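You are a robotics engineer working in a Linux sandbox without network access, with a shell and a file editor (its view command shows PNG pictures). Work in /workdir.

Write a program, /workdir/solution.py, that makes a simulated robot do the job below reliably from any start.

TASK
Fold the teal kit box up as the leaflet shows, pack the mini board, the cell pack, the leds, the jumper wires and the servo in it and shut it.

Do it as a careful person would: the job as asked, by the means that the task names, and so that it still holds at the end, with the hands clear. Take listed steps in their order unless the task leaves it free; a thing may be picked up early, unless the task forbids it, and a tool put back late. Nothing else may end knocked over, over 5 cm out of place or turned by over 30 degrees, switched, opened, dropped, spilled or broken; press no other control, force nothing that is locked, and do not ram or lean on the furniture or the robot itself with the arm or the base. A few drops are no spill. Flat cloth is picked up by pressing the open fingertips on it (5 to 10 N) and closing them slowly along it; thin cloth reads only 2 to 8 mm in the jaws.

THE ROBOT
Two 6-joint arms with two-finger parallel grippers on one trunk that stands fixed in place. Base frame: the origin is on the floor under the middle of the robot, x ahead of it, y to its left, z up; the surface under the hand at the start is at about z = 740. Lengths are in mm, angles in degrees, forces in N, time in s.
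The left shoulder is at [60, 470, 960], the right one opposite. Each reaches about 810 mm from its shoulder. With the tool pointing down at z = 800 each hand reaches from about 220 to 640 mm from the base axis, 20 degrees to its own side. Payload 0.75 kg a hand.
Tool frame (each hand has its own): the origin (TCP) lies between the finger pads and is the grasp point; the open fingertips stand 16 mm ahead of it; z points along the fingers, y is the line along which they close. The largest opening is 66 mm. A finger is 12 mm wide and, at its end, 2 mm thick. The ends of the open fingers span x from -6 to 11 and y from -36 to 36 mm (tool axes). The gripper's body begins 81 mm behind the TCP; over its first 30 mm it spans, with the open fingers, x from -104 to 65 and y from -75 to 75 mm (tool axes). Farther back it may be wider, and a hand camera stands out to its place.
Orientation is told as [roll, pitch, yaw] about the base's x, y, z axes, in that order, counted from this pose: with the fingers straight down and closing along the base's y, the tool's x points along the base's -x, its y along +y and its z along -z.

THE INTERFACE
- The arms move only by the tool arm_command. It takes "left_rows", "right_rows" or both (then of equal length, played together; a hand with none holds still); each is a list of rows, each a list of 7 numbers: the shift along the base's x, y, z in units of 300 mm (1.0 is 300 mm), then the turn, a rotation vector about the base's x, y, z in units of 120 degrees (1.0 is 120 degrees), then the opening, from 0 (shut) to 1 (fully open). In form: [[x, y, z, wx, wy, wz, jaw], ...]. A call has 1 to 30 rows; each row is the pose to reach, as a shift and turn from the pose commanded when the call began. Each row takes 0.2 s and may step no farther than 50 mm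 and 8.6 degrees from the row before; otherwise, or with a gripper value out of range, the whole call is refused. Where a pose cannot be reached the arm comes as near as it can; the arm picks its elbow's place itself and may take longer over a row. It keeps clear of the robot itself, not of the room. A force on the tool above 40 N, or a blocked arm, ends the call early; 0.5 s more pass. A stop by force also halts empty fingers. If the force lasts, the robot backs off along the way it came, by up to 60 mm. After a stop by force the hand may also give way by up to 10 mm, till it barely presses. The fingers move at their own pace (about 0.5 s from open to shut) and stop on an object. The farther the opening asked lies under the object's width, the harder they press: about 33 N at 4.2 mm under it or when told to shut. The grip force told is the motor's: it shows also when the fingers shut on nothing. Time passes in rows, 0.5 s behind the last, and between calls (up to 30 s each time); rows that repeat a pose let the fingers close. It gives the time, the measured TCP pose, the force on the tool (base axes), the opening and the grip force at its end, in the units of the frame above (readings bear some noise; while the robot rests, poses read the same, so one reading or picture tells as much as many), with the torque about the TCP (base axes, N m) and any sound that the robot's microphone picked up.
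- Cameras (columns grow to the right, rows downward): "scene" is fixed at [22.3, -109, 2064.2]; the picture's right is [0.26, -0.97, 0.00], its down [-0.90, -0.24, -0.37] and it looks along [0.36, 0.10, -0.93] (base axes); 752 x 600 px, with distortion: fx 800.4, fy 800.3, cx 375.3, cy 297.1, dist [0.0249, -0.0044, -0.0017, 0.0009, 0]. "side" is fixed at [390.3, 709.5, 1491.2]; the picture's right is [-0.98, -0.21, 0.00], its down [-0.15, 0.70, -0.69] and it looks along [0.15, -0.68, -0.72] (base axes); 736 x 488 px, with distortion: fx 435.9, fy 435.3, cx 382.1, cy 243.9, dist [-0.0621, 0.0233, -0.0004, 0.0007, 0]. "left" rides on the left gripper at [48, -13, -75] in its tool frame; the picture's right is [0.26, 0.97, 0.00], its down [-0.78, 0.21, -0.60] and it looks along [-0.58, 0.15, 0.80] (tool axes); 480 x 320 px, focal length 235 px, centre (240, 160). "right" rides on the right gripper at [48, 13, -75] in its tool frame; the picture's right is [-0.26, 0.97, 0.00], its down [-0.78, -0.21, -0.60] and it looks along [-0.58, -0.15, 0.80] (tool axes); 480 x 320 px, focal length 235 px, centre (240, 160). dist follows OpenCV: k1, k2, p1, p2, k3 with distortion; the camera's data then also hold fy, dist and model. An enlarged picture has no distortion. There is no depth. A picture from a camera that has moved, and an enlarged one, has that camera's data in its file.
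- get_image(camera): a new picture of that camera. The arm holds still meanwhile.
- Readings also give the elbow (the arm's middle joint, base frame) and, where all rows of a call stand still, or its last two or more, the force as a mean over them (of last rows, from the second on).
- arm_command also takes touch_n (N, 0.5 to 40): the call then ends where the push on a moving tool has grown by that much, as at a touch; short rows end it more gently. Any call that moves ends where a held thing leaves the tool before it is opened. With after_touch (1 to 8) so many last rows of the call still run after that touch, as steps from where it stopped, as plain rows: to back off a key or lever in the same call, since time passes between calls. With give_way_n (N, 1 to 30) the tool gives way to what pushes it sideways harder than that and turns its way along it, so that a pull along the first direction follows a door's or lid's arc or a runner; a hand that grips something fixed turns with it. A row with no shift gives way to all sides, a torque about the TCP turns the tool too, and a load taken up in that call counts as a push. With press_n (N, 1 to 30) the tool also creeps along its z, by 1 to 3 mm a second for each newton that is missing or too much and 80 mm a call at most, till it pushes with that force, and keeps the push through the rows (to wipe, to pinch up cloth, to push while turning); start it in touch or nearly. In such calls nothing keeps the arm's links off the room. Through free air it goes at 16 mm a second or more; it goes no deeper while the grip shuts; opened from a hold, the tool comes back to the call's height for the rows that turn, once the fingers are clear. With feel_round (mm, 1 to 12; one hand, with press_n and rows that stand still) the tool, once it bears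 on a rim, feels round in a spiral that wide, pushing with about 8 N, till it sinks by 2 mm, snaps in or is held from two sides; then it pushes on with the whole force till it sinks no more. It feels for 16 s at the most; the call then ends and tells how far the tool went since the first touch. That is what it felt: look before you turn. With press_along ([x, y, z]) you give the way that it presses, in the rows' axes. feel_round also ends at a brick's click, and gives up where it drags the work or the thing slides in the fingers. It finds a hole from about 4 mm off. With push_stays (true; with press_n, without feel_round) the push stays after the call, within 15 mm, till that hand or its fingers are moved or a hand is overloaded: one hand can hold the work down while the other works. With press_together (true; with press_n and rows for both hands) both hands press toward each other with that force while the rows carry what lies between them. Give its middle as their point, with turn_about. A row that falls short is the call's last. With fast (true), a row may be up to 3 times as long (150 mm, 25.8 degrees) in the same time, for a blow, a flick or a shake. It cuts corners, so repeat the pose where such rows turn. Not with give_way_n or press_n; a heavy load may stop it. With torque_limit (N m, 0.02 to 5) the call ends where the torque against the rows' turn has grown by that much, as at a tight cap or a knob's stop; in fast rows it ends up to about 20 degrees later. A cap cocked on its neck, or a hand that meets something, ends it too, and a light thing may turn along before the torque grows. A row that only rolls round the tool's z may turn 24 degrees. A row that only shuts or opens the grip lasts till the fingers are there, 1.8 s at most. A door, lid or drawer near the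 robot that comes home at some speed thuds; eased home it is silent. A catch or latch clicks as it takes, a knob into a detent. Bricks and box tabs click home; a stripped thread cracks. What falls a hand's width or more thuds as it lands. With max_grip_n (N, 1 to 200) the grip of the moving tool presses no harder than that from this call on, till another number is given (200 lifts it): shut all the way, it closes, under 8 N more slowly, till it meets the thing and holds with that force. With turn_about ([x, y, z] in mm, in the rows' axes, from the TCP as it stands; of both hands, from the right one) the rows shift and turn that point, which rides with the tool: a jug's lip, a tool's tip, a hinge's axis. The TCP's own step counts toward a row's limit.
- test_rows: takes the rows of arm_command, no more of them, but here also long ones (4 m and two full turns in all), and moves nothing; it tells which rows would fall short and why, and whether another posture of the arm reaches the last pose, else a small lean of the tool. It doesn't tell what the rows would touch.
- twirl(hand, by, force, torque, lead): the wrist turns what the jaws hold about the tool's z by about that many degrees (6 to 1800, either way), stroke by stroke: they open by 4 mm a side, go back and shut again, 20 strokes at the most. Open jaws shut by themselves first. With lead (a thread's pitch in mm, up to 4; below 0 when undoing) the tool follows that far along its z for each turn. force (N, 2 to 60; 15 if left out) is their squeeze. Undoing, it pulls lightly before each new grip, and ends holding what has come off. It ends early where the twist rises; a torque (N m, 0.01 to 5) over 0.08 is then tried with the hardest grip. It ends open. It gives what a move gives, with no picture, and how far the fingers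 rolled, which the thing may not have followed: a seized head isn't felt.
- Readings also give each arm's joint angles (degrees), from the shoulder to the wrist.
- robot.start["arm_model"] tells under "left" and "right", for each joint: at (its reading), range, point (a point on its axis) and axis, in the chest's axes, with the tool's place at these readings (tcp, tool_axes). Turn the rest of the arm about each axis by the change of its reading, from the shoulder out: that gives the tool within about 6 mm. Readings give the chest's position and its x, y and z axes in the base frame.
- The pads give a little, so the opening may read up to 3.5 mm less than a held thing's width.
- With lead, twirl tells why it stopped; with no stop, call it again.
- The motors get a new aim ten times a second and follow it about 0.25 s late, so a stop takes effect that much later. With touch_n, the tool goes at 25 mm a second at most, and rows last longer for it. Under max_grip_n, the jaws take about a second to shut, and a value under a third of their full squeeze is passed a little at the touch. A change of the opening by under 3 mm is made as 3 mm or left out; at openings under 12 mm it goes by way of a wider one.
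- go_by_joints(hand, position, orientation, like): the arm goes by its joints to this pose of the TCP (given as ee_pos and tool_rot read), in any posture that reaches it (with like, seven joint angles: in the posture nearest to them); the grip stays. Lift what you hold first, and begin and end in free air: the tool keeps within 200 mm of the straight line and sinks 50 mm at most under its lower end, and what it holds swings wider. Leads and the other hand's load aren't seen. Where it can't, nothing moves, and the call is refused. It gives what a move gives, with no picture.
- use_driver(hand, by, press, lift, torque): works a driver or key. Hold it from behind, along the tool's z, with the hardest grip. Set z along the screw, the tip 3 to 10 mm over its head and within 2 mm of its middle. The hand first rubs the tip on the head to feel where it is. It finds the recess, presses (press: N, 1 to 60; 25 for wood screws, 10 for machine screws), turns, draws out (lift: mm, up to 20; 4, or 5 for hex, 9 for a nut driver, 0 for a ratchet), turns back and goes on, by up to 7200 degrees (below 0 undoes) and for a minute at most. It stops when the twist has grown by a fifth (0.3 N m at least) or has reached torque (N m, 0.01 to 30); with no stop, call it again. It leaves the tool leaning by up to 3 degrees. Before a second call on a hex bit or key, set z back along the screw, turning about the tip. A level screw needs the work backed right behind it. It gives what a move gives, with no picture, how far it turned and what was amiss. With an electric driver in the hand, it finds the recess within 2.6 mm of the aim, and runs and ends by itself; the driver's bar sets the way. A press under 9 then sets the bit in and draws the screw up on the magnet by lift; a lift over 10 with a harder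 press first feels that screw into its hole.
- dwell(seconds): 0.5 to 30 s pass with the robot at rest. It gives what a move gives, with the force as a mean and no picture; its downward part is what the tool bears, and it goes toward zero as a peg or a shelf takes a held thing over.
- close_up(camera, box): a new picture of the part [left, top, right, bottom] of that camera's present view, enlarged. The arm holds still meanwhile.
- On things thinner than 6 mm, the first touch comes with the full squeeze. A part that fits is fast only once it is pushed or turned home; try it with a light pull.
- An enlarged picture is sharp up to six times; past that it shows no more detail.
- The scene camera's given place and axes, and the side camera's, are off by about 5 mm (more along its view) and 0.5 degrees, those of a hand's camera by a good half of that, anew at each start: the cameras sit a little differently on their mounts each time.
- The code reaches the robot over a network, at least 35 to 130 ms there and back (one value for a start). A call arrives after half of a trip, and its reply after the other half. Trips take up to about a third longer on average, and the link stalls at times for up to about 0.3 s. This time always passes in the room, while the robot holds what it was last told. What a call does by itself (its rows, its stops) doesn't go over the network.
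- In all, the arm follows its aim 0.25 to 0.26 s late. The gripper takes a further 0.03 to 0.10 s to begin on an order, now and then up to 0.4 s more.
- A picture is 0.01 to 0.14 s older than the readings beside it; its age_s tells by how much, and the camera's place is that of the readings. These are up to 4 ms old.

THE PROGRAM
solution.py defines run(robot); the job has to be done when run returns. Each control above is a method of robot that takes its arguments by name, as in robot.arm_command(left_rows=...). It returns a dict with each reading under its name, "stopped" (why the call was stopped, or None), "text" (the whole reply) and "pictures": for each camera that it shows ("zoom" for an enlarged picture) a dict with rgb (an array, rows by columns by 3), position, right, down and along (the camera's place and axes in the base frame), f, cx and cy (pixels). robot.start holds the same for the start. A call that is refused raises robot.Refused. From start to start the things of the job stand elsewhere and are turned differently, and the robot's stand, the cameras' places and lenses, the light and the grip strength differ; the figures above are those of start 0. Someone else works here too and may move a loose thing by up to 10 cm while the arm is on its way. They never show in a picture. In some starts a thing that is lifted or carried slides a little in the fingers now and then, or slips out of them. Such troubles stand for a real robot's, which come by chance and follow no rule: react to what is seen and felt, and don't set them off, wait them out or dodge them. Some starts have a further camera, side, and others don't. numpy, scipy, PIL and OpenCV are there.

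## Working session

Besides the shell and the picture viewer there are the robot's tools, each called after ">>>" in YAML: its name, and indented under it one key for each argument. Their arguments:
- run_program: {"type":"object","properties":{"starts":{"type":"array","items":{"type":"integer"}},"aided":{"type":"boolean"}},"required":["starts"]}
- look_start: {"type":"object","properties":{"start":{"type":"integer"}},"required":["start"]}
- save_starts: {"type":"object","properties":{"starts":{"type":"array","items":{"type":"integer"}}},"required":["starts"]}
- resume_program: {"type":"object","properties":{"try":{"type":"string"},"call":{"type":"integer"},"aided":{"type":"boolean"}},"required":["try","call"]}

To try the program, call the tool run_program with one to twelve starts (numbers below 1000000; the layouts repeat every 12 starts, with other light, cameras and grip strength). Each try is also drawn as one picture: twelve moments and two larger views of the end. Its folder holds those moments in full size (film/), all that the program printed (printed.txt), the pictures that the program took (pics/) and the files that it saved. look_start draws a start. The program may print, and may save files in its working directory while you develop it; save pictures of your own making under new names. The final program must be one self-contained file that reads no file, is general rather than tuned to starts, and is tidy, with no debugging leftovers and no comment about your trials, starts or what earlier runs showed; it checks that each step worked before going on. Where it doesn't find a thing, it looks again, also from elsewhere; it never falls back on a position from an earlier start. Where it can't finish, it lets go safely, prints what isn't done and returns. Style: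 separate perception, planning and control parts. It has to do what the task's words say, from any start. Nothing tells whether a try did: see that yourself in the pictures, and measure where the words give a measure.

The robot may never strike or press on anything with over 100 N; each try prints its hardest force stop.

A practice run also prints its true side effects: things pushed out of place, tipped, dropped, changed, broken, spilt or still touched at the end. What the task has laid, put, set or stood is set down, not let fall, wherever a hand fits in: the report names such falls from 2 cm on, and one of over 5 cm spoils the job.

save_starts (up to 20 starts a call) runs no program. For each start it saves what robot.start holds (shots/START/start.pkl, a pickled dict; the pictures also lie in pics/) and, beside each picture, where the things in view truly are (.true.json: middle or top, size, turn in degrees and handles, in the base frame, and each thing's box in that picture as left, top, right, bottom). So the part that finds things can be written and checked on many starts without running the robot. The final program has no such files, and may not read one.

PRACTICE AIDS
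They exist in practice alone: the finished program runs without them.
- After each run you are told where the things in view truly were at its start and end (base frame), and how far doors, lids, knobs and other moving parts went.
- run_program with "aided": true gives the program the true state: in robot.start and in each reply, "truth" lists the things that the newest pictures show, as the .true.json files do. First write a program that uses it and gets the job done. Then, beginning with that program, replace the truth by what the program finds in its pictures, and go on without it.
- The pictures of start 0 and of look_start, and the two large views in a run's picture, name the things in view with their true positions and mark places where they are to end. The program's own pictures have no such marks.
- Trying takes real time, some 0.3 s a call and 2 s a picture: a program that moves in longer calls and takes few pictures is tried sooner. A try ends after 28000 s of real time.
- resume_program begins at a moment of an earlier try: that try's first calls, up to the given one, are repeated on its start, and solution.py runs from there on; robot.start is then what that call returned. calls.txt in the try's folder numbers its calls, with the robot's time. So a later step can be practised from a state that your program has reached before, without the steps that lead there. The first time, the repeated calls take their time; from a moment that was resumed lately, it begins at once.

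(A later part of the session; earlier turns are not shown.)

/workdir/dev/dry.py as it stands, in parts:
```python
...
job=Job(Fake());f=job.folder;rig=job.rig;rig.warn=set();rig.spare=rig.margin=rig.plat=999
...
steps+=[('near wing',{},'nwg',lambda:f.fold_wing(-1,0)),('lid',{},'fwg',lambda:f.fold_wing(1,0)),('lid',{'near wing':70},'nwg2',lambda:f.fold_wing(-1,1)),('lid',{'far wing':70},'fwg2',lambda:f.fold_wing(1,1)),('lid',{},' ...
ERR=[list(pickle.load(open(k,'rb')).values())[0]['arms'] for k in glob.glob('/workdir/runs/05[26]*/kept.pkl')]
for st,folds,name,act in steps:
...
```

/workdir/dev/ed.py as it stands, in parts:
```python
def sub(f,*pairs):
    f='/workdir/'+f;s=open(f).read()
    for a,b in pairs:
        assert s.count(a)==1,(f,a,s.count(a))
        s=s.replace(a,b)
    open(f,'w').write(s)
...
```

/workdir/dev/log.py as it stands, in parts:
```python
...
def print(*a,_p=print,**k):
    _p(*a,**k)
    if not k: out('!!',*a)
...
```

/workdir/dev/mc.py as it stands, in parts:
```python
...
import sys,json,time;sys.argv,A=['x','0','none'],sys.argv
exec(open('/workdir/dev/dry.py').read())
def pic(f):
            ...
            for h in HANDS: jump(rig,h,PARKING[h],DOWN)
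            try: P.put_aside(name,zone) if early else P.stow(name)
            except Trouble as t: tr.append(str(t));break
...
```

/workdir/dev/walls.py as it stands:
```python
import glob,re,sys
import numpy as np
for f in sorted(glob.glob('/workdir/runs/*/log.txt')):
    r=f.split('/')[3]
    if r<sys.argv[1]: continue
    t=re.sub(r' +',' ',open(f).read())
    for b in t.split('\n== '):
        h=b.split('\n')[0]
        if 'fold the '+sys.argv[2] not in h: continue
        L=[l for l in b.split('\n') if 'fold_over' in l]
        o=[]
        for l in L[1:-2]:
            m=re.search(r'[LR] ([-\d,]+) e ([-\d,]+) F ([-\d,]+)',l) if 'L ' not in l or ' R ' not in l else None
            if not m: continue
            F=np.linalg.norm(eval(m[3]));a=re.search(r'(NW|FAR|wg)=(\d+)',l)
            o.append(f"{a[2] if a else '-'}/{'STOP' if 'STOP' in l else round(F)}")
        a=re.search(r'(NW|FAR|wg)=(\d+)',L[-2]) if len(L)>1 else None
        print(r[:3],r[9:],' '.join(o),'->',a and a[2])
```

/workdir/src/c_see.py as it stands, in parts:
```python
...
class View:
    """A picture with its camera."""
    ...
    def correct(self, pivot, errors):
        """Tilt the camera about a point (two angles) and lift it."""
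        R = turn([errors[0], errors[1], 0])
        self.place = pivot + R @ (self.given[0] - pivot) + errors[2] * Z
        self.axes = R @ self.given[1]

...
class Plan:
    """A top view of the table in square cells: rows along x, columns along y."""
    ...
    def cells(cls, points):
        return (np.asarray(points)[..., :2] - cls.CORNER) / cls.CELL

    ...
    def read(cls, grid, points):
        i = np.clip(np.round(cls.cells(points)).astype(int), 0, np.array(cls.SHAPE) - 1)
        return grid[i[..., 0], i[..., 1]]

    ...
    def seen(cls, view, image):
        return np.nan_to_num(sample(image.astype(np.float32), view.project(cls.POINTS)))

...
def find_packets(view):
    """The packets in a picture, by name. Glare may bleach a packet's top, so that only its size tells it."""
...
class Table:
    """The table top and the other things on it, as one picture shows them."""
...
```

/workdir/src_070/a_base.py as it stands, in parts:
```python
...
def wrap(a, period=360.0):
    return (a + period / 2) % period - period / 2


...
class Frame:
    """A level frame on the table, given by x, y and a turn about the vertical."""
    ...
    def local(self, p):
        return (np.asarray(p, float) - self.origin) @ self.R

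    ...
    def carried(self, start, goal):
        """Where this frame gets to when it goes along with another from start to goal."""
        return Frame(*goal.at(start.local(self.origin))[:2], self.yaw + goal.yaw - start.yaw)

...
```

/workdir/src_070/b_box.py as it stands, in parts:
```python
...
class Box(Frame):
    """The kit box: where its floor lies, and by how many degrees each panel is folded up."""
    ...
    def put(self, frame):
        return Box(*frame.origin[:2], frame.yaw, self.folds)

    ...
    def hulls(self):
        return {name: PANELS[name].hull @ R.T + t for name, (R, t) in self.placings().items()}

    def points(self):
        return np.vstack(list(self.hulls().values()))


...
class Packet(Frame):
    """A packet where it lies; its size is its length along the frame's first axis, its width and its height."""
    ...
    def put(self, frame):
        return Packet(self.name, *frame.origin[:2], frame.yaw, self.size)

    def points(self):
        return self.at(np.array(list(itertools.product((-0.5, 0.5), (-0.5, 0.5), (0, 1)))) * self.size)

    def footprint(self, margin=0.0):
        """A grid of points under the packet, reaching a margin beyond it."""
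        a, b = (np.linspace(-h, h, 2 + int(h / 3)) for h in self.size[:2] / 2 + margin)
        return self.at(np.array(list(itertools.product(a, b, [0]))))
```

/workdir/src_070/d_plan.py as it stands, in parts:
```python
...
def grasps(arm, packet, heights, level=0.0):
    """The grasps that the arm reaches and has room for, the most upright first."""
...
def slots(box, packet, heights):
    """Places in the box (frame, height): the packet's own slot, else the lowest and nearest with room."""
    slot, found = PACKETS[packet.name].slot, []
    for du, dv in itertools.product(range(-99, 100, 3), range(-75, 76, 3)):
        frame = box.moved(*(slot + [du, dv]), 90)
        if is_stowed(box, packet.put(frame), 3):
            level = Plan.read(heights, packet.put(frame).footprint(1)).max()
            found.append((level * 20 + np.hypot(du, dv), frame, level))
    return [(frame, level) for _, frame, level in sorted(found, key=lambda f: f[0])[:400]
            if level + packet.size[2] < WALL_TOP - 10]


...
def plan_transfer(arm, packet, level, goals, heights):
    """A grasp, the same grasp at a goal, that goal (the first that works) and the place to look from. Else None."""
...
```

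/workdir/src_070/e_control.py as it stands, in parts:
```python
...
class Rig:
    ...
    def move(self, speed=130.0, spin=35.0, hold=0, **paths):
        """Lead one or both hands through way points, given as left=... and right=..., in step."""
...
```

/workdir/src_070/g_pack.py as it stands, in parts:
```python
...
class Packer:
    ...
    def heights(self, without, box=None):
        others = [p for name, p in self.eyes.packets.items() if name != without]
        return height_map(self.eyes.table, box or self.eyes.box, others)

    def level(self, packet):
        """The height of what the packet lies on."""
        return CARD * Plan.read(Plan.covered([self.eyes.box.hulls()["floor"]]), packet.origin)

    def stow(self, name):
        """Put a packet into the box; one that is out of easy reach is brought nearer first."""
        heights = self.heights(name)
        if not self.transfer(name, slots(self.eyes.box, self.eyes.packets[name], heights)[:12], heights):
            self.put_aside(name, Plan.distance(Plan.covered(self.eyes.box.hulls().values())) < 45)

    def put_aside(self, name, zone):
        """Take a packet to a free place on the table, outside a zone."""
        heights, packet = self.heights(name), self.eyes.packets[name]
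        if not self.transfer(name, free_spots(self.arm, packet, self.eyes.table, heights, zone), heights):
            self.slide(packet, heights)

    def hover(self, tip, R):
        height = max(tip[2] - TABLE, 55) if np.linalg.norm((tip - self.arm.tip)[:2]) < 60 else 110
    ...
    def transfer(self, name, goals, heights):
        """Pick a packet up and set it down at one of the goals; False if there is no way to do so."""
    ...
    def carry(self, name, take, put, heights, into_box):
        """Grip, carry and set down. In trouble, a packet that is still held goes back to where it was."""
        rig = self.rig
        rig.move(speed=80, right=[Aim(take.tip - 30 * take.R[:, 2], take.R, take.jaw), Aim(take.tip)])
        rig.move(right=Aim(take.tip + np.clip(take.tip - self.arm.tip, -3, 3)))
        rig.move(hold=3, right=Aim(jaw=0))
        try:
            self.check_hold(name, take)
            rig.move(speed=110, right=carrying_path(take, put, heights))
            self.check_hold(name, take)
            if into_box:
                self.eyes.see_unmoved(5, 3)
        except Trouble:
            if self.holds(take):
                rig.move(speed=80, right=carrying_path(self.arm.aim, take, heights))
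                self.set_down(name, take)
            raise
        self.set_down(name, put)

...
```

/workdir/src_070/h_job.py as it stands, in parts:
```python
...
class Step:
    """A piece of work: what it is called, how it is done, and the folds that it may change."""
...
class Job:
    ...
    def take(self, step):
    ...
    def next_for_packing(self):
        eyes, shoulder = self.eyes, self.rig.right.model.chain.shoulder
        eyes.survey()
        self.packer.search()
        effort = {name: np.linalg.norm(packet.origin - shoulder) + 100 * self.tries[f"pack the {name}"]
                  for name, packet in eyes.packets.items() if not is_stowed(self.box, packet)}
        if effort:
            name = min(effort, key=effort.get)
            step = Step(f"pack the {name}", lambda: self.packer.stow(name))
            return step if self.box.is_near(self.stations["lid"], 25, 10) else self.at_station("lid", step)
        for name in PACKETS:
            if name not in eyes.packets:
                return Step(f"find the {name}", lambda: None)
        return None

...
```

View /workdir/runs/074_start328/pics/729_zoom.png

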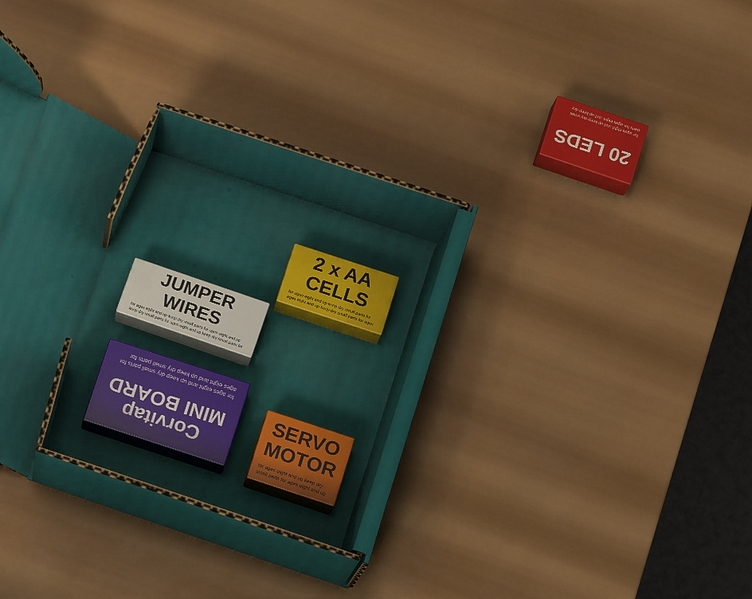

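```bash
cd /workdir && cat > dev/slot.py <<'EOF'
"""why a packet finds no slot: python3 dev/slot.py RUN CALL name zoompic"""
import sys,json,time;sys.argv,A=['x','0','none'],sys.argv
exec(open('/workdir/dev/dry.py').read())
def pic(f):
    j=json.load(open(f[:-4]+'.json'));j['rgb']=cv2.imread(f)[...,::-1].copy();return j
e=job.eyes;P=job.packer;R=glob.glob(f'/workdir/runs/{A[1]}*')[0];K=pickle.load(open(R+'/kept.pkl','rb'))[int(A[2])]
for h in HANDS: rig.arms[h].model.errors=K['arms'][h][0]
e.box=Box(*K['box']);v=View(pic(f'{R}/pics/{A[4]}_zoom.png'));v.correct(e.pivot,K['errors']);seen=find_packets(v)
packed={n:(Packet(n,*p),Frame(*b)) for n,(p,b) in K['packed'].items()}
e.packets=seen|{n:p.put(p.carried(b,e.box)) for n,(p,b) in packed.items()}
w=View(pic(f'{R}/pics/{int(A[4])-1}_scene.png'));w.correct(e.pivot,K['errors']);e.table=Table(w,[*e.box.hulls().values(),*(p.points() for p in e.packets.values())])
for n,p in e.packets.items(): print(n,e.box.local(p.origin).round(1),round(wrap(p.yaw-e.box.yaw,180)), n in seen and e.box.local(seen[n].origin).round(1))
name=A[3];H=P.heights(name);pk=e.packets[name];t=time.time();sl=slots(e.box,pk,H);print(len(sl),time.time()-t)
takes=grasps(rig.right,pk,H);print([(g.width,g.jaw,round(np.degrees(np.arccos(-g.R[2,2])))) for g in takes])
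for f,l in sl[:40]:
    t=time.time();r=plan_transfer(rig.right,pk,0,[(f,l)],H);print(e.box.local(f.origin)[:2].round(),l,bool(r),round(time.time()-t,2))
c=Plan.cells(e.box.origin).astype(int);np.set_printoptions(linewidth=250,threshold=99999);print(H[c[0]-26:c[0]+26,c[1]-24:c[1]+24].astype(int))
EOF
python3 dev/slot.py 074_start328 686 leds 729; sed -n 1,147p src/b_box.py
```

```text
cell pack [ 45.6 -29.    0. ] -88 [ 45.6 -32.1   0. ]
leds [ 163.4 -130.5    0. ] 89 [ 163.4 -130.5    0. ]
jumper wires [12.8 36.3  0. ] 90 [13.6 32.6  0. ]
mini board [-37.5  32.3   0. ] -90 [-36.7  29.6   0. ]
servo [-41.7 -34.3   0. ] 90 [-42.2 -40.    0. ]
400 0.16040611267089844
[(np.float64(34.0), np.float64(58.0), 0), (np.float64(34.0), np.float64(58.0), 0), (np.float64(48.0), 66.0, 0), (np.float64(48.0), 66.0, 0)]
[  1. -34.] 3.0 False 0.01
[ -2. -34.] 3.0 False 0.0
[  1. -37.] 3.0 False 0.0
[  1. -31.] 3.0 False 0.0
[  4. -34.] 3.0 False 0.0
[ -2. -37.] 3.0 False 0.0
[ -2. -31.] 3.0 False 0.0
[  4. -37.] 3.0 False 0.0
[  4. -31.] 3.0 False 0.0
[  7. -34.] 3.0 False 0.0
[  7. -37.] 3.0 False 0.0
[  7. -31.] 3.0 False 0.0
[  7. -28.] 3.0 False 0.0
[52. 29.] 3.0 False 0.0
[55. 29.] 3.0 False 0.0
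[52. 32.] 3.0 True 0.05
[58. 29.] 3.0 False 0.01
[55. 32.] 3.0 True 0.05
[52. 35.] 3.0 False 0.01
[61. 29.] 3.0 False 0.0
[58. 32.] 3.0 True 0.05
[55. 35.] 3.0 False 0.01
[52. 38.] 3.0 False 0.0
[61. 32.] 3.0 True 0.05
[58. 35.] 3.0 False 0.01
[55. 38.] 3.0 False 0.0
[52. 41.] 3.0 False 0.0
[61. 35.] 3.0 False 0.0
[58. 38.] 3.0 False 0.0
[55. 41.] 3.0 False 0.0
[61. 38.] 3.0 False 0.0
[58. 41.] 3.0 False 0.0
[61. 41.] 3.0 False 0.0
[ 10. -34.] 16.0 True 0.05
[ 10. -37.] 16.0 True 0.05
[ 10. -31.] 16.0 True 0.05
[  7. -25.] 16.0 True 0.05
[ 10. -28.] 16.0 True 0.05
[ 13. -34.] 16.0 True 0.05
[ 13. -37.] 16.0 True 0.05
[[ 0  0  0  0  0  0  0  0  0  0  0  0  0  0  0  0  0  0  0  0  0  0  0  0  0  0  0  0  0  0  0  0  0  0  0  0  0  0  0  0  0  0  0  0  0  0  0  0]
 [ 0  0  0  0  0  0  0  0  0  0  0  0  0  0  0  0  0  0  0  0  0  0  0  0  0  0  0  0  0  0  0  0  0  0  0  0  0  0  0  0  0  0  0  0  0  0  0  0]
 [ 0  0  0  0  0  0  0  0  0  0  0  0  0  0  0  0  0  0  0  0  0  0  0  0  0  0  0  0  0  0  0  0  0  0  0  0  0  0  0  0  0  0  0  0  0  0  0  0]
 [ 0  0  0  0  0  0  0  0  0  0  0  0  0  0  0  0  0  0  0  0  0  0  0 59 59 59 59 59 59 59 59 59 59 59 59 59 59 59 59 59 59 59 59 59 59 30 30 30]
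 [ 0  0  0  0 59 59 59 59 59 59 59 59 59 59 59 59 59 59 59 59 59 59 59 59 59 59 59 59 59 59 59 59 59 59 59 59 59 59 59 59 59 59 59 59 59 30 30 30]
 [ 0  0  0  0 61 61 61 59 59 59 59 59 59 59  3  3  3  3  3  3  3  3  3  3  3  3  3  3  3  3  3  3  3  3  3  3  3  3  3  3  3  3  3  3 57 57 30 30]
 [ 0  0  0  0 61 61 61  3  3  3  3  3  3  3  3  3  3  3  3  3  3  3  3  3  3  3  3  3  3  3  3  3  3  3  3  3  3  3  3  3  3  3  3  3 57 57 30 30]
 [ 0  0  0  0 61 61 61  3  3  3  3  3  3  3  3  3  3  3  3  3  3  3  3  3  3  3  3  3  3  3  3  3  3  3  3  3  3  3  3  3  3  3  3  3 57 57 30 30]
 [ 0  0  0  0 61 61 61  3  3  3  3  3  3  3  3  3  3  3  3  3  3  3  3  3  3  3  3  3  3  3  3  3  3  3  3  3  3  3  3  3  3  3  3  3 57 57 30 30]
 [ 0  0  0  0 61 61 61  3  3  3  3  3  3  3  3  3  3  3  3  3  3  3  3  3  3  3  3  3  3  3  3  3  3  3  3  3  3  3  3  3  3  3  3  3 57 57 30 30]
 [ 0  0  0  0 61 61 61  3  3  3  3  3  3  3  3  3  3  3  3  3  3  3  3  3  3  3  3  3  3  3  3  3  3  3  3  3  3  3  3  3  3  3  3  3 57 57 30 30]
 [ 0  0  0  0 61 61 61  3  3  3  3  3  3  3  3  3  3  3  3  3  3  3  3  3  3  3  3  3  3  3  3  3  3  3  3  3  3  3  3  3  3  3  3  3 57 57 30 30]
 [ 0  0  0  0 61 61 61  3  3  3  3 18 18 18 18 18 18 18 18 18 18 18 18  3 17 17 17 17 17 17 17 17 17 17 17 17 17 17 17 17 17 17 17  3 57 57 30 30]
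 [ 0  0  0 57 61 61 61 59  3  3  3 18 18 18 18 18 18 18 18 18 18 18 18  3 17 17 17 17 17 17 17 17 17 17 17 17 17 17 17 17 17 17 17  3 57 57 30 30]
 [ 0  0  0 57 61 61 61 59  3  3  3 18 18 18 18 18 18 18 18 18 18 18 18  3 17 17 17 17 17 17 17 17 17 17 17 17 17 17 17 17 17 17 17  3  3 57 30 30]
 [ 0  0  0 57 61 61 61 59  3  3  3 18 18 18 18 18 18 18 18 18 18 18 18  3 17 17 17 17 17 17 17 17 17 17 17 17 17 17 17 17 17 17 17  3  3 57 30 30]
 [ 0  0  0 57 61 61 61 59  3  3  3 18 18 18 18 18 18 18 18 18 18 18 18  3 17 17 17 17 17 17 17 17 17 17 17 17 17 17 17 17 17 17 17  3  3 57 57 30]
 [ 0  0  0 57 61 61 61 59  3  3  3 18 18 18 18 18 18 18 18 18 18 18 18  3 17 17 17 17 17 17 17 17 17 17 17 17 17 17 17 17 17 17 17  3  3 57 57 30]
 [ 0  0  0 57 61 61 61 59  3  3  3 18 18 18 18 18 18 18 18 18 18 18 18  3 17 17 17 17 17 17 17 17 17 17 17 17 17 17 17 17 17 17 17  3  3 57 57 30]
 [ 0  0  0 57 61 61 61 59  3  3  3 18 18 18 18 18 18 18 18 18 18 18 18  3 17 17 17 17 17 17 17 17 17 17 17 17 17 17 17 17 17 17 17  3  3 57 30 30]
 [ 0  0  0  0 61 61 61 59  3  3  3 18 18 18 18 18 18 18 18 18 18 18 18  3 17 17 17 17 17 17 17 17 17 17 17 17 17 17 17 17 17 17 17  3  3 30 30 30]
 [ 0  0  0  0 61 61 61 59  3  3  3 18 18 18 18 18 18 18 18 18 18 18 18  3 17 17 17 17 17 17 17 17 17 17 17 17 17 17 17 17 17 17 17  3  3 30 30 30]
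 [ 0  0  0  0 59 61 61 59  3  3  3  3  3  3  3  3  3  3  3  3  3  3  3  3 17 17 17 17 17 17 17 17 17 17 17 17 17 17 17 17 17 17 17  3  3 30 30 30]
 [ 0  0  0  0 59 61 61 59  3  3  3  3  3  3  3  3  3  3  3  3  3  3  3  3 17 17 17 17 17 17 17 17 17 17 17 17 17 17 17 17 17 17 17  3  3 30 30 30]
 [ 0  0  0  0 59 61 61 59  3  3  3  3  3  3  3  3  3  3  3  3  3  3  3  3  3  3  3  3  3  3  3  3  3  3  3  3  3  3  3  3  3  3  3  3  3 30 30 30]
 [ 0  0  0  0 59 61 61 59  3  3  3  3  3  3  3  3  3  3  3  3  3  3  3  3  3  3  3  3  3  3  3  3  3  3  3  3  3  3  3  3  3  3  3  3  3 30 30 30]
 [ 0  0  0  0 59 61 61 59  3  3  3  3  3  3  3  3  3  3  3  3  3  3  3  3  3 16 16 16 16 16 16 16 16 16 16 16 16 16 16 16 16 16 16 16  3 30 30 30]
 [ 0  0  0  0 59 61 61 59  3  3  3  3  3  3  3  3  3  3  3  3  3  3  3  3  3 16 16 16 16 16 16 16 16 16 16 16 16 16 16 16 16 16 16 16  3 30 30 30]
 [ 0  0  0  0 59 61 61 59  3  3  3  3  3  3  3  3  3  3  3  3  3  3  3  3  3 16 16 16 16 16 16 16 16 16 16 16 16 16 16 16 16 16 16 16  3 30 30 30]
 [ 0  0  0  0 59 61 61 59  3  3  3  3  3  3  3  3  3  3  3  3  3  3  3  3  3 16 16 16 16 16 16 16 16 16 16 16 16 16 16 16 16 16 16 16  3 30 30 30]
 [ 0  0  0  0 59 61 61 59  3  3  3  3  3  3  3  3  3  3  3  3  3  3  3  3  3 16 16 16 16 16 16 16 16 16 16 16 16 16 16 16 16 16 16 16  3 30 30 30]
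 [ 0  0  0  0 59 61 61 59  3  3  3  3  3  3  3  3  3  3  3  3  3  3  3  3  3 16 16 16 16 16 16 16 16 16 16 16 16 16 16 16 16 16 16 16  3 30 30 30]
 [ 0  0  0  0 59 61 61 59  3  3  3  3  3  3  3  3  3  3  3  3  3  3  3  3  3 16 16 16 16 16 16 16 16 16 16 16 16 16 16 16 16 16 16 16  3 30 30 30]
 [ 0  0  0  0 59 61 61 59  3  3  3  3  3  3  3  3  3  3  3  3  3  3  3  3  3 16 16 16 16 16 16 16 16 16 16 16 16 16 16 16 16 16 16 16  3 30 30 30]
 [ 0  0  0  0 59 61 61 59  3  3  3  3  3  3  3  3 16 16 16 16 16 16 16 16 16 16 16 16 16 16 16 16 16 16 16 16 16 16 16 16 16 16 16 16  3 30 30 30]
 [ 0  0  0  0 59 61 61 59  3  3  3 16 16 16 16 16 16 16 16 16 16 16 16 16 16  3  3  3  3  3  3  3  3  3  3  3  3  3  3  3  3  3  3  3  3 57 57 30]
 [ 0  0  0  0 59 61 61 59  3  3  3 16 16 16 16 16 16 16 16 16 16 16 16 16 16  3  3  3  3  3  3  3  3  3  3  3  3  3  3  3  3  3  3  3  3 57 57 30]
 [ 0  0  0  0 59 61 61 61  3  3  3 16 16 16 16 16 16 16 16 16 16 16 16 16 16  3  3  3  3  3  3  3  3  3  3  3  3  3  3  3  3  3  3  3  3 57 57 30]
 [ 0  0  0  0 59 61 61 61  3  3  3 16 16 16 16 16 16 16 16 16 16 16 16 16 16 16  3  3  3  3  3  3  3  3  3  3  3  3  3  3  3  3  3  3  3 57 57 30]
 [ 0  0  0  0 59 61 61 61  3  3  3 16 16 16 16 16 16 16 16 16 16 16 16 16 16 16  3  3  3  3  3  3  3  3  3  3  3  3  3  3  3  3  3  3  3 57 57 30]
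 [ 0  0  0  0 59 61 61 61  3  3  3 16 16 16 16 16 16 16 16 16 16 16 16 16 16 16  3  3  3  3  3  3  3  3  3  3  3  3  3  3  3  3  3  3  3 57 57 30]
 [ 0  0  0  0 59 61 61 61  3  3  3 16 16 16 16 16 16 16 16 16 16 16 16 16 16 16  3  3  3  3  3  3  3  3  3  3  3  3  3  3  3  3  3  3  3 57 57 30]
 [ 0  0  0  0 59 61 61 61  3  3  3 16 16 16 16 16 16 16 16 16 16 16 16 16 16 16  3  3  3  3  3  3  3  3  3  3  3  3  3  3  3  3  3  3  3 57 57 30]
 [ 0  0  0  0 59 61 61 61  3  3  3 16 16 16 16 16  3  3  3  3  3  3  3  3  3  3  3  3  3  3  3  3  3  3  3  3  3  3  3  3  3  3  3  3  3 57 57 30]
 [ 0  0  0  0 59 61 61 61  3  3  3  3  3  3  3  3  3  3  3  3  3  3  3  3  3  3  3  3  3  3  3  3  3  3  3  3  3  3  3  3  3  3  3  3  3 57 57 30]
 [ 0  0  0  0 59 61 61 61  3  3  3  3  3  3  3  3  3  3  3  3  3  3  3  3  3  3  3  3  3  3  3  3  3  3  3  3  3  3  3  3  3  3  3  3  3 57 30 30]
 [ 0  0  0  0 59 61 61 61  3  3  3  3  3  3  3  3  3  3  3  3  3  3  3  3  3  3  3  3  3  3  3  3  3  3  3  3  3  3  3  3  3  3  3  3  3 57 30 30]
 [ 0  0  0  0 59 61 61 61  3  3  3  3  3  3  3  3  3  3  3  3  3  3  3  3  3  3  3  3  3  3  3  3  3  3  3  3  3  3  3  3  3  3  3  3  3 57 30 30]
 [ 0  0  0  0 59 61 61 61  3  3  3  3  3  3  3  3  3  3  3  3  3  3  3  3  3  3  3  3  3  3  3  3  3  3  3  3  3  3  3  3  3  3  3  3 57 57 30 30]
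 [ 0  0  0  0 59 61 61 61 59 59 59 59 59 59 59 59 59 59 59 59 59 59 59 59 59 59 59 59 59 59 59 59 59 59 59 59 59 59 59 59 59 59 59 59 59 59 30 30]
 [ 0  0  0  0 59 59 59 59 59 59 59 59 59 59 59 59 59 59 59 59 59 59 59 59 59 59 59 59 59 59 59 59 59 59 59 59 59 59 59 59 59 59 59 59 59 59 30 30]
 [ 0  0  0  0  0  0  0  0  0  0  0  0  0  0  0  0  0  0  0  0  0  0  0  0  0  0  0  0  0  0  0  0  0  0  0  0  0  0  0  0  0  0  0  0  0  0  0  0]]

# ======================================================================== the kit box and its contents
#
# The box's frame lies on the table under the middle of its floor: u across the blank, away from the
# robot, and v along it, from the front wall to the lid.

CARD = 3.0
WALL_U, WALL_V, WALL_WIDTH, WALL_TOP = 91.5, 81.5, 58.1, 61.0
EAR_V, INNER_END = 78.3, 201.5
LID_U, LID_LENGTH, FLAP_WIDTH = 87.3, 153.0, 49.5
TUCK_V = WALL_V + WALL_WIDTH + LID_LENGTH
SIDE = {-1: "near", 1: "far"}
END = {-1: "front", 1: "back"}


class Panel:
    """A convex piece of the blank. Its first two corners end the crease on which it hangs from its parent."""

    def __init__(self, parent, corners):
        self.parent = parent
        self.corners = np.array(corners, float)
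        self.ends = np.roll(self.corners, -1, 0)
        along = self.ends - self.corners
        self.outward = np.c_[along[:, 1], -along[:, 0]] / np.linalg.norm(along, axis=1)[:, None]
        self.outward *= np.sign(self.outward[0] @ (self.corners[0] - self.corners.mean(0)))
        self.normals = np.vstack([np.c_[self.outward, np.zeros(len(along))], Z, -Z])
        self.offsets = np.r_[(self.outward * self.corners).sum(1), CARD, 0]
        self.printed = np.r_[True, np.zeros(len(along) - 1, bool), True, True]
        self.pivot = np.r_[self.corners[0], CARD / 2]
        self.axis = np.cross(Z, self.normals[0])
        self.hull = np.array([[u, v, z] for u, v in self.corners for z in (0, CARD)])

    def rim(self, step=5.0):
        """Points along the edges, clear of the corners, with the edges' outward normals."""
        points, normals = [], []
        for a, b, n in zip(self.corners, self.ends, self.outward):
            length = np.linalg.norm(b - a)
            for s in np.linspace(4, length - 4, int(length / step)) if length > 9 else []:
                points.append(np.r_[a + (b - a) * s / length, CARD / 2])
                normals.append(np.r_[n, 0])
        return np.array(points).reshape(-1, 3), np.array(normals).reshape(-1, 3)

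    def covers(self, point):
        return (self.outward @ point <= self.offsets[:-2]).all()


def cut_blank():
    """The panels of the flat blank by name, each after its parent."""
    def band(parent, u0, v0, u1, v1):
        return Panel(parent, [(-u0, v0), (u0, v0), (u1, v1), (-u1, v1)])

    panels = {"floor": band(None, WALL_U, -WALL_V, WALL_U, WALL_V),
              "front wall": band("floor", 92.5, -WALL_V, 92.5, -139.6),
              "wall top": band("front wall", 88.7, -139.6, 88.7, -146.5),
              "inner wall": band("wall top", 88.7, -146.5, 85.7, -INNER_END),
              "back wall": band("floor", 92.5, WALL_V, 92.5, 139.6),
              "lid": band("back wall", LID_U, 139.6, LID_U, TUCK_V),
              "tuck": band("lid", 82, TUCK_V, 70.3, TUCK_V + FLAP_WIDTH)}
    for s, side in SIDE.items():
        def piece(parent, corners, f=1):
            return Panel(parent, np.array(corners) * [s, f])
        panels[f"{side} tab"] = piece("inner wall", [(32, -INNER_END), (67, -INNER_END), (65, -204.5), (34, -204.5)])
        panels[f"{side} wall"] = piece("floor", [(WALL_U, -EAR_V), (WALL_U, EAR_V), (149.5, EAR_V), (149.5, -EAR_V)])
        panels[f"{side} wing"] = piece("lid", [(LID_U, 286), (LID_U, 146), (96, 148.5), (106, 154), (116, 165),
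                                               (136.8, 201), (136.8, 266)])
        for f, end in END.items():
            panels[f"{side} {end} ear"] = piece(f"{side} wall", [(94, EAR_V), (147.3, EAR_V), (147.3, 119),
                                                                (137, 137.5), (94, 137.5)], f)
    for name, panel in panels.items():
        beyond = (panel.corners + panel.ends) / 2 + panel.outward
        for child in (p for p in panels.values() if p.parent == name):
            panel.printed[:-2] |= [child.covers(point) for point in beyond]
    return panels


PANELS = cut_blank()


class Box(Frame):
    """The kit box: where its floor lies, and by how many degrees each panel is folded up."""

    def __init__(self, x, y, yaw, folds=None):
        super().__init__(x, y, yaw)
        self.folds = dict.fromkeys(PANELS, 0.0) | (folds or {})

    def __getitem__(self, panel):
        return self.folds[panel]

    def folded(self, folds):
        return Box(*self.origin[:2], self.yaw, self.folds | folds)

    def put(self, frame):
        return Box(*frame.origin[:2], frame.yaw, self.folds)

    def placings(self):
        """For each panel, the turn and the shift that take it from the flat blank to its place."""
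        out = {"floor": (self.R, self.origin)}
        for name, panel in list(PANELS.items())[1:]:
            R, t = out[panel.parent]
            fold = R @ turn(panel.axis * self.folds[name])
            out[name] = fold, t + (R - fold) @ panel.pivot
        return out

    def hulls(self):
        return {name: PANELS[name].hull @ R.T + t for name, (R, t) in self.placings().items()}

    def points(self):
        return np.vstack(list(self.hulls().values()))


def carried_by(name):
    """A panel and all that hang from it."""
    return [name] + [n for child, panel in PANELS.items() if panel.parent == name for n in carried_by(child)]


class Kind:
    """A kind of packet: its size, its colour (hue in degrees, saturation, least brightness), its place in the box."""

    def __init__(self, size, hue, saturation, value, slot):
        self.size, self.slot = np.array(size, float), np.array(slot, float)
        self.hue, self.saturation, self.value = hue, saturation, value


PACKETS = {"mini board": Kind((72, 44, 17), (240, 295), (0.16, 1), 0.1, (-38, 33)),
           "cell pack": Kind((54, 32, 16), (43, 68), (0.45, 1), 0.1, (45, -28)),
           "leds": Kind((48, 34, 17), (-16, 12), (0.33, 1), 0.1, (1, -34)),
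           "jumper wires": Kind((70, 30, 16), (-180, 180), (0, 0.2), 0.42, (12, 34)),
           "servo": Kind((44, 36, 18), (18, 39), (0.61, 1), 0.1, (-43, -36))}


class Packet(Frame):
    """A packet where it lies; its size is its length along the frame's first axis, its width and its height."""

    def __init__(self, name, x, y, yaw, size):
        super().__init__(x, y, yaw)
        self.name, self.size = name, size

    def put(self, frame):
        return Packet(self.name, *frame.origin[:2], frame.yaw, self.size)

    def points(self):
        return self.at(np.array(list(itertools.product((-0.5, 0.5), (-0.5, 0.5), (0, 1)))) * self.size)

    def footprint(self, margin=0.0):
        """A grid of points under the packet, reaching a margin beyond it."""
        a, b = (np.linspace(-h, h, 2 + int(h / 3)) for h in self.size[:2] / 2 + margin)
        return self.at(np.array(list(itertools.product(a, b, [0]))))
```

```bash
cd /workdir && grep -n -A48 "pack the mini board (" runs/074_start314/log.txt | head -75 | cut -c1-240; python3 dev/walls.py 074 "near wall"; python3 dev/walls.py 074 "far wall"
```

```text
406:== 494 pack the mini board (sim 770 real 391)
407-  495 hover:32 R -120,-219,59 e -4,-2,-1 F 1,1,2 | 
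408-  hand sees mini board [-0.3 -1.4] 0 [72. 44. 17.]
409-  497 carry:71 R -111,-208,18 e 0,0,0 F -2,0,5 |  STOP:stopped in row 4 (right hand): the force on the tool passed 
410-!! pack the mini board: stopped in row 4 (right hand): the force on the tool passed its limit at 48 N (the readings are from after the stop); the commanded pose is now the measured one
411-  498 let_go:111 R -112,-209,87 e -0,-1,-1 F -0,-1,-2 | 
412-  499 take:100 R -114,-211,168 e -2,-2,-2 F -1,1,-4 | 
413-  501 look [ 391.7 -121.4] 0.1 q0.96 err [ 0.4 -0.8 -0.7] ffe=85(90) BW=28(0) LID=0(12)
414-== 503 pack the cell pack (sim 782 real 399)
415-  504 hover:32 R -41,-228,58 e -4,-0,-2 F 1,-0,2 | 
416-  hand sees cell pack [-0.2  0.3] 2 [54. 32. 16.]
417-  506 carry:71 R -40,-213,2 e -3,0,-3 F 1,-2,5 | 
418-  507 carry:72 R -38,-212,5 e -3,2,-3 F -1,1,-3 | 
419-  508 carry:73 R -37,-212,5 e -2,2,-2 F -0,1,-0 w30.8 | 
420-  509 carry:76 R 44,-29,79 e -1,-1,-4 F -5,-4,0 w30.8 | BW=29 
421-  510 look [ 391.7 -121.6] 0.1 q0.95 err [ 0.4 -0.9 -0.7] ffe=85(90) LID=0(12)
422-  511 set_down:90 R 43,-28,17 e -2,-1,-3 F 1,1,1 w30.8 | 
423-  512 set_down:93 R 46,-26,9 e -1,1,1 F -4,-3,5 w30.8 | 
424-  513 set_down:94 R 47,-25,9 e 1,3,1 F -1,-1,2 | 
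425-  514 set_down:95 R 44,-27,66 e -1,1,-4 F 0,-0,-2 | 
426-  515 hover:32 R 43,-28,79 e -2,-0,-4 F -0,2,-4 | 
427-  516 hover:32 R 47,-45,79 e 2,-3,-4 F 5,5,-2 | 
428-  hand sees cell pack [0.1 1.7] 1 [54. 32. 16.]
429-  518 take:100 R 46,-45,167 e 1,-3,-3 F -0,0,-3 | 
430-  520 look [ 392.8 -120.2] 0.3 q0.95 err [ 0.6 -0.5 -0.4] ffe=85(90) LID=-0(12)
431-== 522 pack the leds (sim 809 real 416)
432-  523 hover:32 R -2,-144,58 e -1,-0,-2 F 1,0,2 | 
433-  hand sees leds [0.7 0.2] -1 [48. 34. 17.]
434-  525 carry:71 R -15,-144,4 e -2,-1,-1 F 0,1,2 | 
435-  526 carry:72 R -14,-143,5 e -2,-1,-1 F -3,-2,2 | 
436-  527 carry:73 R -14,-142,5 e -2,1,-1 F -3,-2,2 w32.2 | 
437-  528 carry:76 R -0,-36,79 e -1,-2,-4 F -3,-4,1 w32.2 | 
438-  529 look [ 392.9 -120.2] 0.3 q0.95 err [ 0.6 -0.5 -0.4] ffe=85(90) LID=-0(12)
439-  530 set_down:90 R 0,-36,18 e -1,-2,-2 F 0,-0,2 w32.2 | 
440-  531 set_down:93 R 2,-35,8 e 0,-2,-0 F -4,-5,4 w32.2 | 
441-  532 set_down:94 R 2,-34,6 e 0,-1,-2 F -2,-3,1 | box(401,-122,0 y1 t0) 
442-  533 set_down:95 R -1,-36,66 e -2,-2,-4 F -1,-0,-3 | 
443-  534 hover:32 R -2,-37,79 e -3,-3,-4 F -1,0,-4 | 
444-  535 hover:32 R -0,-54,80 e -1,-6,-3 F 5,4,-2 | 
445-  hand sees leds [1.1 0.9] 2 [48. 34. 17.]
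446-  537 take:100 R 1,-52,166 e 0,-4,-4 F 0,0,-3 | 
447-  539 look [ 393.5 -120.1] 0.4 q0.95 err [ 0.2 -0.4 -0.4] ffe=85(90) LID=-0(12)
448:== 541 pack the mini board (sim 838 real 432)
449-  542 hover:32 R -144,-155,61 e -4,-2,-1 F 0,0,2 | 
450-  hand sees mini board [-0.8 -0.7] 0 [72. 44. 17.]
451-  544 carry:71 R -148,-159,6 e -4,-1,-1 F 1,1,1 | 
452-  545 carry:72 R -143,-158,6 e -3,-1,-1 F -3,-2,1 | 
453-  546 carry:73 R -143,-157,6 e -2,-1,-2 F -1,-1,1 w42.8 | 
454-  547 carry:76 R -105,-160,79 e -2,-1,-4 F -2,-1,-2 w42.8 | 
455-  548 set_down:90 R -107,-160,15 e -3,-1,-3 F 0,1,2 w42.8 | 
456-  549 set_down:93 R -104,-160,6 e -2,-2,-1 F -6,-4,9 w42.8 | 
457-  550 set_down:94 R -103,-159,4 e -1,-1,-3 F -3,-2,1 | 
458-  551 set_down:95 R -87,-160,63 e -2,-0,-2 F -1,0,-3 | 
459-  552 take:100 R -86,-161,168 e -2,-1,-2 F 0,1,-2 | 
460-  554 look [ 393.5 -120.1] 0.4 q0.95 err [ 0.2 -0.4 -0.4] ffe=85(90) LID=-0(12)
461-== 556 pack the jumper wires (sim 859 real 442)
462-  557 hover:32 R 17,-216,59 e -3,1,-1 F 1,1,3 | 
463-  hand sees jumper wires [ 0.3 -1. ] 0 [70. 30. 16.]
464-  559 carry:71 R 31,-214,3 e -3,-0,-2 F -2,-0,6 | 
465-  560 carry:72 R 35,-213,5 e -2,1,-3 F -5,-1,1 | 
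466-  561 carry:73 R 37,-213,5 e 0,1,-2 F -1,-1,2 w28.4 | 
467-  562 carry:76 R 10,33,80 e -2,-1,-1 F -5,-6,1 w28.4 | 
468-  563 look [ 393.5 -120.1] 0.4 q0.96 err [ 0.2 -0.5 -0.4] ffe=85(90) LID=-0(12)
469-  564 set_down:90 R 9,33,15 e -3,-1,-5 F 1,1,2 w28.4 | 
470-  565 set_down:93 R 13,35,8 e -1,0,-0 F -7,-5,6 w28.4 | 
471-  566 set_down:94 R 13,36,6 e -0,2,-2 F -6,-6,2 | 
472-  567 set_down:95 R 11,32,68 e -1,-2,-2 F 2,2,-4 | 
473-  568 hover:32 R 10,32,80 e -2,-2,-3 F 0,-0,-3 | 
474-  569 hover:32 R 12,17,81 e -0,-3,-2 F 5,6,-2 | 
475-  hand sees jumper wires [-0.4  3.6] 1 [70. 30. 16.]
476-  571 take:100 R 12,17,167 e 0,-3,-3 F -0,0,-3 | 
477-  573 look [ 393.6 -120.1] 0.4 q0.95 err [ 0.3 -0.5 -0.4] ffe=85(90) LID=-0(12)
478:== 575 pack the mini board (sim 884 real 456)
479-  576 hover:32 R -120,-160,57 e -2,0,-3 F 2,0,2 | 
480-  hand sees mini board [-0.  -0.2] 0 [72. 44. 17.]
074 301 137/10 145/25 153/31 -> 82
074 301 146/7 161/22 -/25 -/33 -> 91
074 308 139/16 147/26 156/26 162/36 -> 86
074 309 137/12 145/25 152/29 161/27 -/34 -> 88
074 314 139/17 148/28 161/28 -/36 -> 87
074 317 138/15 146/25 153/29 162/31 -> 85
074 319 138/15 148/24 160/25 -/30 162/36 -> 88
074 324 138/13 149/22 161/28 -/34 -> 87
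074 327 137/12 145/24 152/29 161/26 -/33 -> 88
074 328 138/14 146/25 152/31 162/32 -> 85
074 328 148/9 161/28 -/32 -> 90
074 330 136/12 146/27 153/29 161/26 -/30 -/38 -> 90
074 334 138/13 146/25 154/32 162/30 -/35 -> 89
074 335 138/17 146/27 153/32 162/35 -> 85
074 301 137/11 142/17 147/24 153/26 162/31 -> 88
074 308 136/12 142/14 146/24 152/26 162/30 -/36 -> 89
074 309 137/13 142/16 145/19 149/26 161/27 -/30 -/37 -> 90
074 314 138/14 142/14 146/21 151/26 162/30 -/37 -> 90
074 317 137/14 142/13 146/24 152/26 162/30 -/37 -> 89
074 319 137/14 142/17 147/20 152/27 161/29 -/35 -> 89
074 324 137/14 143/15 147/23 154/27 162/31 -> 87
074 327 137/14 142/14 146/21 152/25 161/30 -/36 -> 89
074 328 137/14 142/16 146/21 150/26 161/27 -/36 -> 89
074 330 136/13 143/19 147/26 154/28 162/30 -> 87
074 334 137/12 142/16 145/20 150/28 161/28 -/28 -/33 -> 91
074 335 137/14 143/14 146/21 151/27 161/29 -/34 -> 89
```

```bash
cd /workdir && cp -r src src_074 && python3 - <<'EOF'
import sys;sys.path.insert(0,'dev')
from ed import *
sub('src/g_pack.py',('''        heights = self.heights(name)
        if not self.transfer(name, slots(self.eyes.box, self.eyes.packets[name], heights)[:12], heights):
''','''        heights, packet = self.heights(name), self.eyes.packets[name]
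        places = slots(self.eyes.box, packet, heights)
        handy = any(-grasp.R[2, 2] > cos(10) for grasp in grasps(self.arm, packet, heights, self.level(packet)))
        if not self.transfer(name, places if handy or attempt > 1 else places[:12], heights):
'''),('def stow(self, name):','def stow(self, name, attempt):'),
('''        rig.move(speed=80, right=[Aim(take.tip - 30 * take.R[:, 2], take.R, take.jaw), Aim(take.tip)])
''','''        rig.move(speed=80, right=Aim(take.tip - 30 * take.R[:, 2], take.R, take.jaw))
        rig.move(speed=40, right=Aim(take.tip))
'''))
sub('src/h_job.py',('''            step = Step(f"pack the {name}", lambda: self.packer.stow(name))
''','''            n = self.tries[f"pack the {name}"]
            step = Step(f"pack the {name}", lambda: self.packer.stow(name, n))
'''))
sub('src/d_plan.py',('''            found.append((level * 20 + np.hypot(du, dv), frame, level))
    return [(frame, level) for _, frame, level in sorted(found, key=lambda f: f[0])[:400]
            if level + packet.size[2] < WALL_TOP - 10]
''','''            borne = np.mean(Plan.read(heights, packet.put(frame).footprint()) > level - 2.5) > 0.75
            if borne and level + packet.size[2] < WALL_TOP - 10:
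                found.append((level * 20 + np.hypot(du, dv), frame, level))
    return [(frame, level) for _, frame, level in sorted(found, key=lambda f: f[0])[:400]]
'''))
EOF
sed -i 's/P.stow(name)/P.stow(name,n)/' dev/mc.py; grep -n "stow" dev/dry.py; python3 dev/slot.py 074_start328 686 leds 729 | head -50 | tail -45; time python3 dev/mc.py 10 3
```

```text
349 0.2095487117767334
[(np.float64(34.0), np.float64(58.0), 0), (np.float64(34.0), np.float64(58.0), 0), (np.float64(48.0), 66.0, 0), (np.float64(48.0), 66.0, 0)]
[  1. -34.] 3.0 False 0.01
[ -2. -34.] 3.0 False 0.0
[  1. -37.] 3.0 False 0.0
[  1. -31.] 3.0 False 0.0
[  4. -34.] 3.0 False 0.0
[ -2. -37.] 3.0 False 0.0
[ -2. -31.] 3.0 False 0.0
[  4. -37.] 3.0 False 0.0
[  4. -31.] 3.0 False 0.0
[  7. -34.] 3.0 False 0.0
[  7. -37.] 3.0 False 0.0
[  7. -31.] 3.0 False 0.0
[  7. -28.] 3.0 False 0.0
[52. 29.] 3.0 False 0.0
[55. 29.] 3.0 False 0.0
[52. 32.] 3.0 True 0.05
[58. 29.] 3.0 False 0.0
[55. 32.] 3.0 True 0.05
[52. 35.] 3.0 False 0.0
[61. 29.] 3.0 False 0.0
[58. 32.] 3.0 True 0.05
[55. 35.] 3.0 False 0.0
[52. 38.] 3.0 False 0.0
[61. 32.] 3.0 True 0.05
[58. 35.] 3.0 False 0.0
[55. 38.] 3.0 False 0.0
[52. 41.] 3.0 False 0.0
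[61. 35.] 3.0 False 0.0
[58. 38.] 3.0 False 0.0
[55. 41.] 3.0 False 0.0
[61. 38.] 3.0 False 0.0
[58. 41.] 3.0 False 0.0
[61. 41.] 3.0 False 0.0
[ 40. -34.] 16.0 True 0.04
[ 40. -31.] 16.0 True 0.04
[ 40. -28.] 16.0 True 0.05
[ 40. -25.] 16.0 True 0.05
[ 40. -22.] 16.0 True 0.05
[ 40. -19.] 16.0 True 0.04
[ 43. -34.] 16.0 True 0.05
[[ 0  0  0  0  0  0  0  0  0  0  0  0  0  0  0  0  0  0  0  0  0  0  0  0  0  0  0  0  0  0  0  0  0  0  0  0  0  0  0  0  0  0  0  0  0  0  0  0]
 [ 0  0  0  0  0  0  0  0  0  0  0  0  0  0  0  0  0  0  0  0  0  0  0  0  0  0  0  0  0  0  0  0  0  0  0  0  0  0  0  0  0  0  0  0  0  0  0  0]
 [ 0  0  0  0  0  0  0  0  0  0  0  0  0  0  0  0  0  0  0  0  0  0  0  0  0  0  0  0  0  0  0  0  0  0  0  0  0  0  0  0  0  0  0  0  0  0  0  0]
0 {1: 7, 2: 2} 3
1 {1: 9} 2
2 {2: 1, 1: 9} 3
3 {1: 9} 2
4 {1: 9, 3: 1} 3
5 {1: 9} 2
6 {1: 7, 2: 1} 3
7 {1: 9, 2: 1} 2
8 {2: 2, 1: 8} 3
9 {1: 9} 2
10 {1: 10} 2
    11 late jumper wires [ 762. -125.] 149 ['the jumper wires is out of reach'] set() 999
    11 early jumper wires [ 572. -104.] 120 ['slide19', 'slide9', 'slide9', 'slide9', 'slide9', 'never'] set() 428
11 {3: 1, 1: 7, 'bad': 2} 4
real	0m36.202s
user	0m36.341s
sys	0m0.124s
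```

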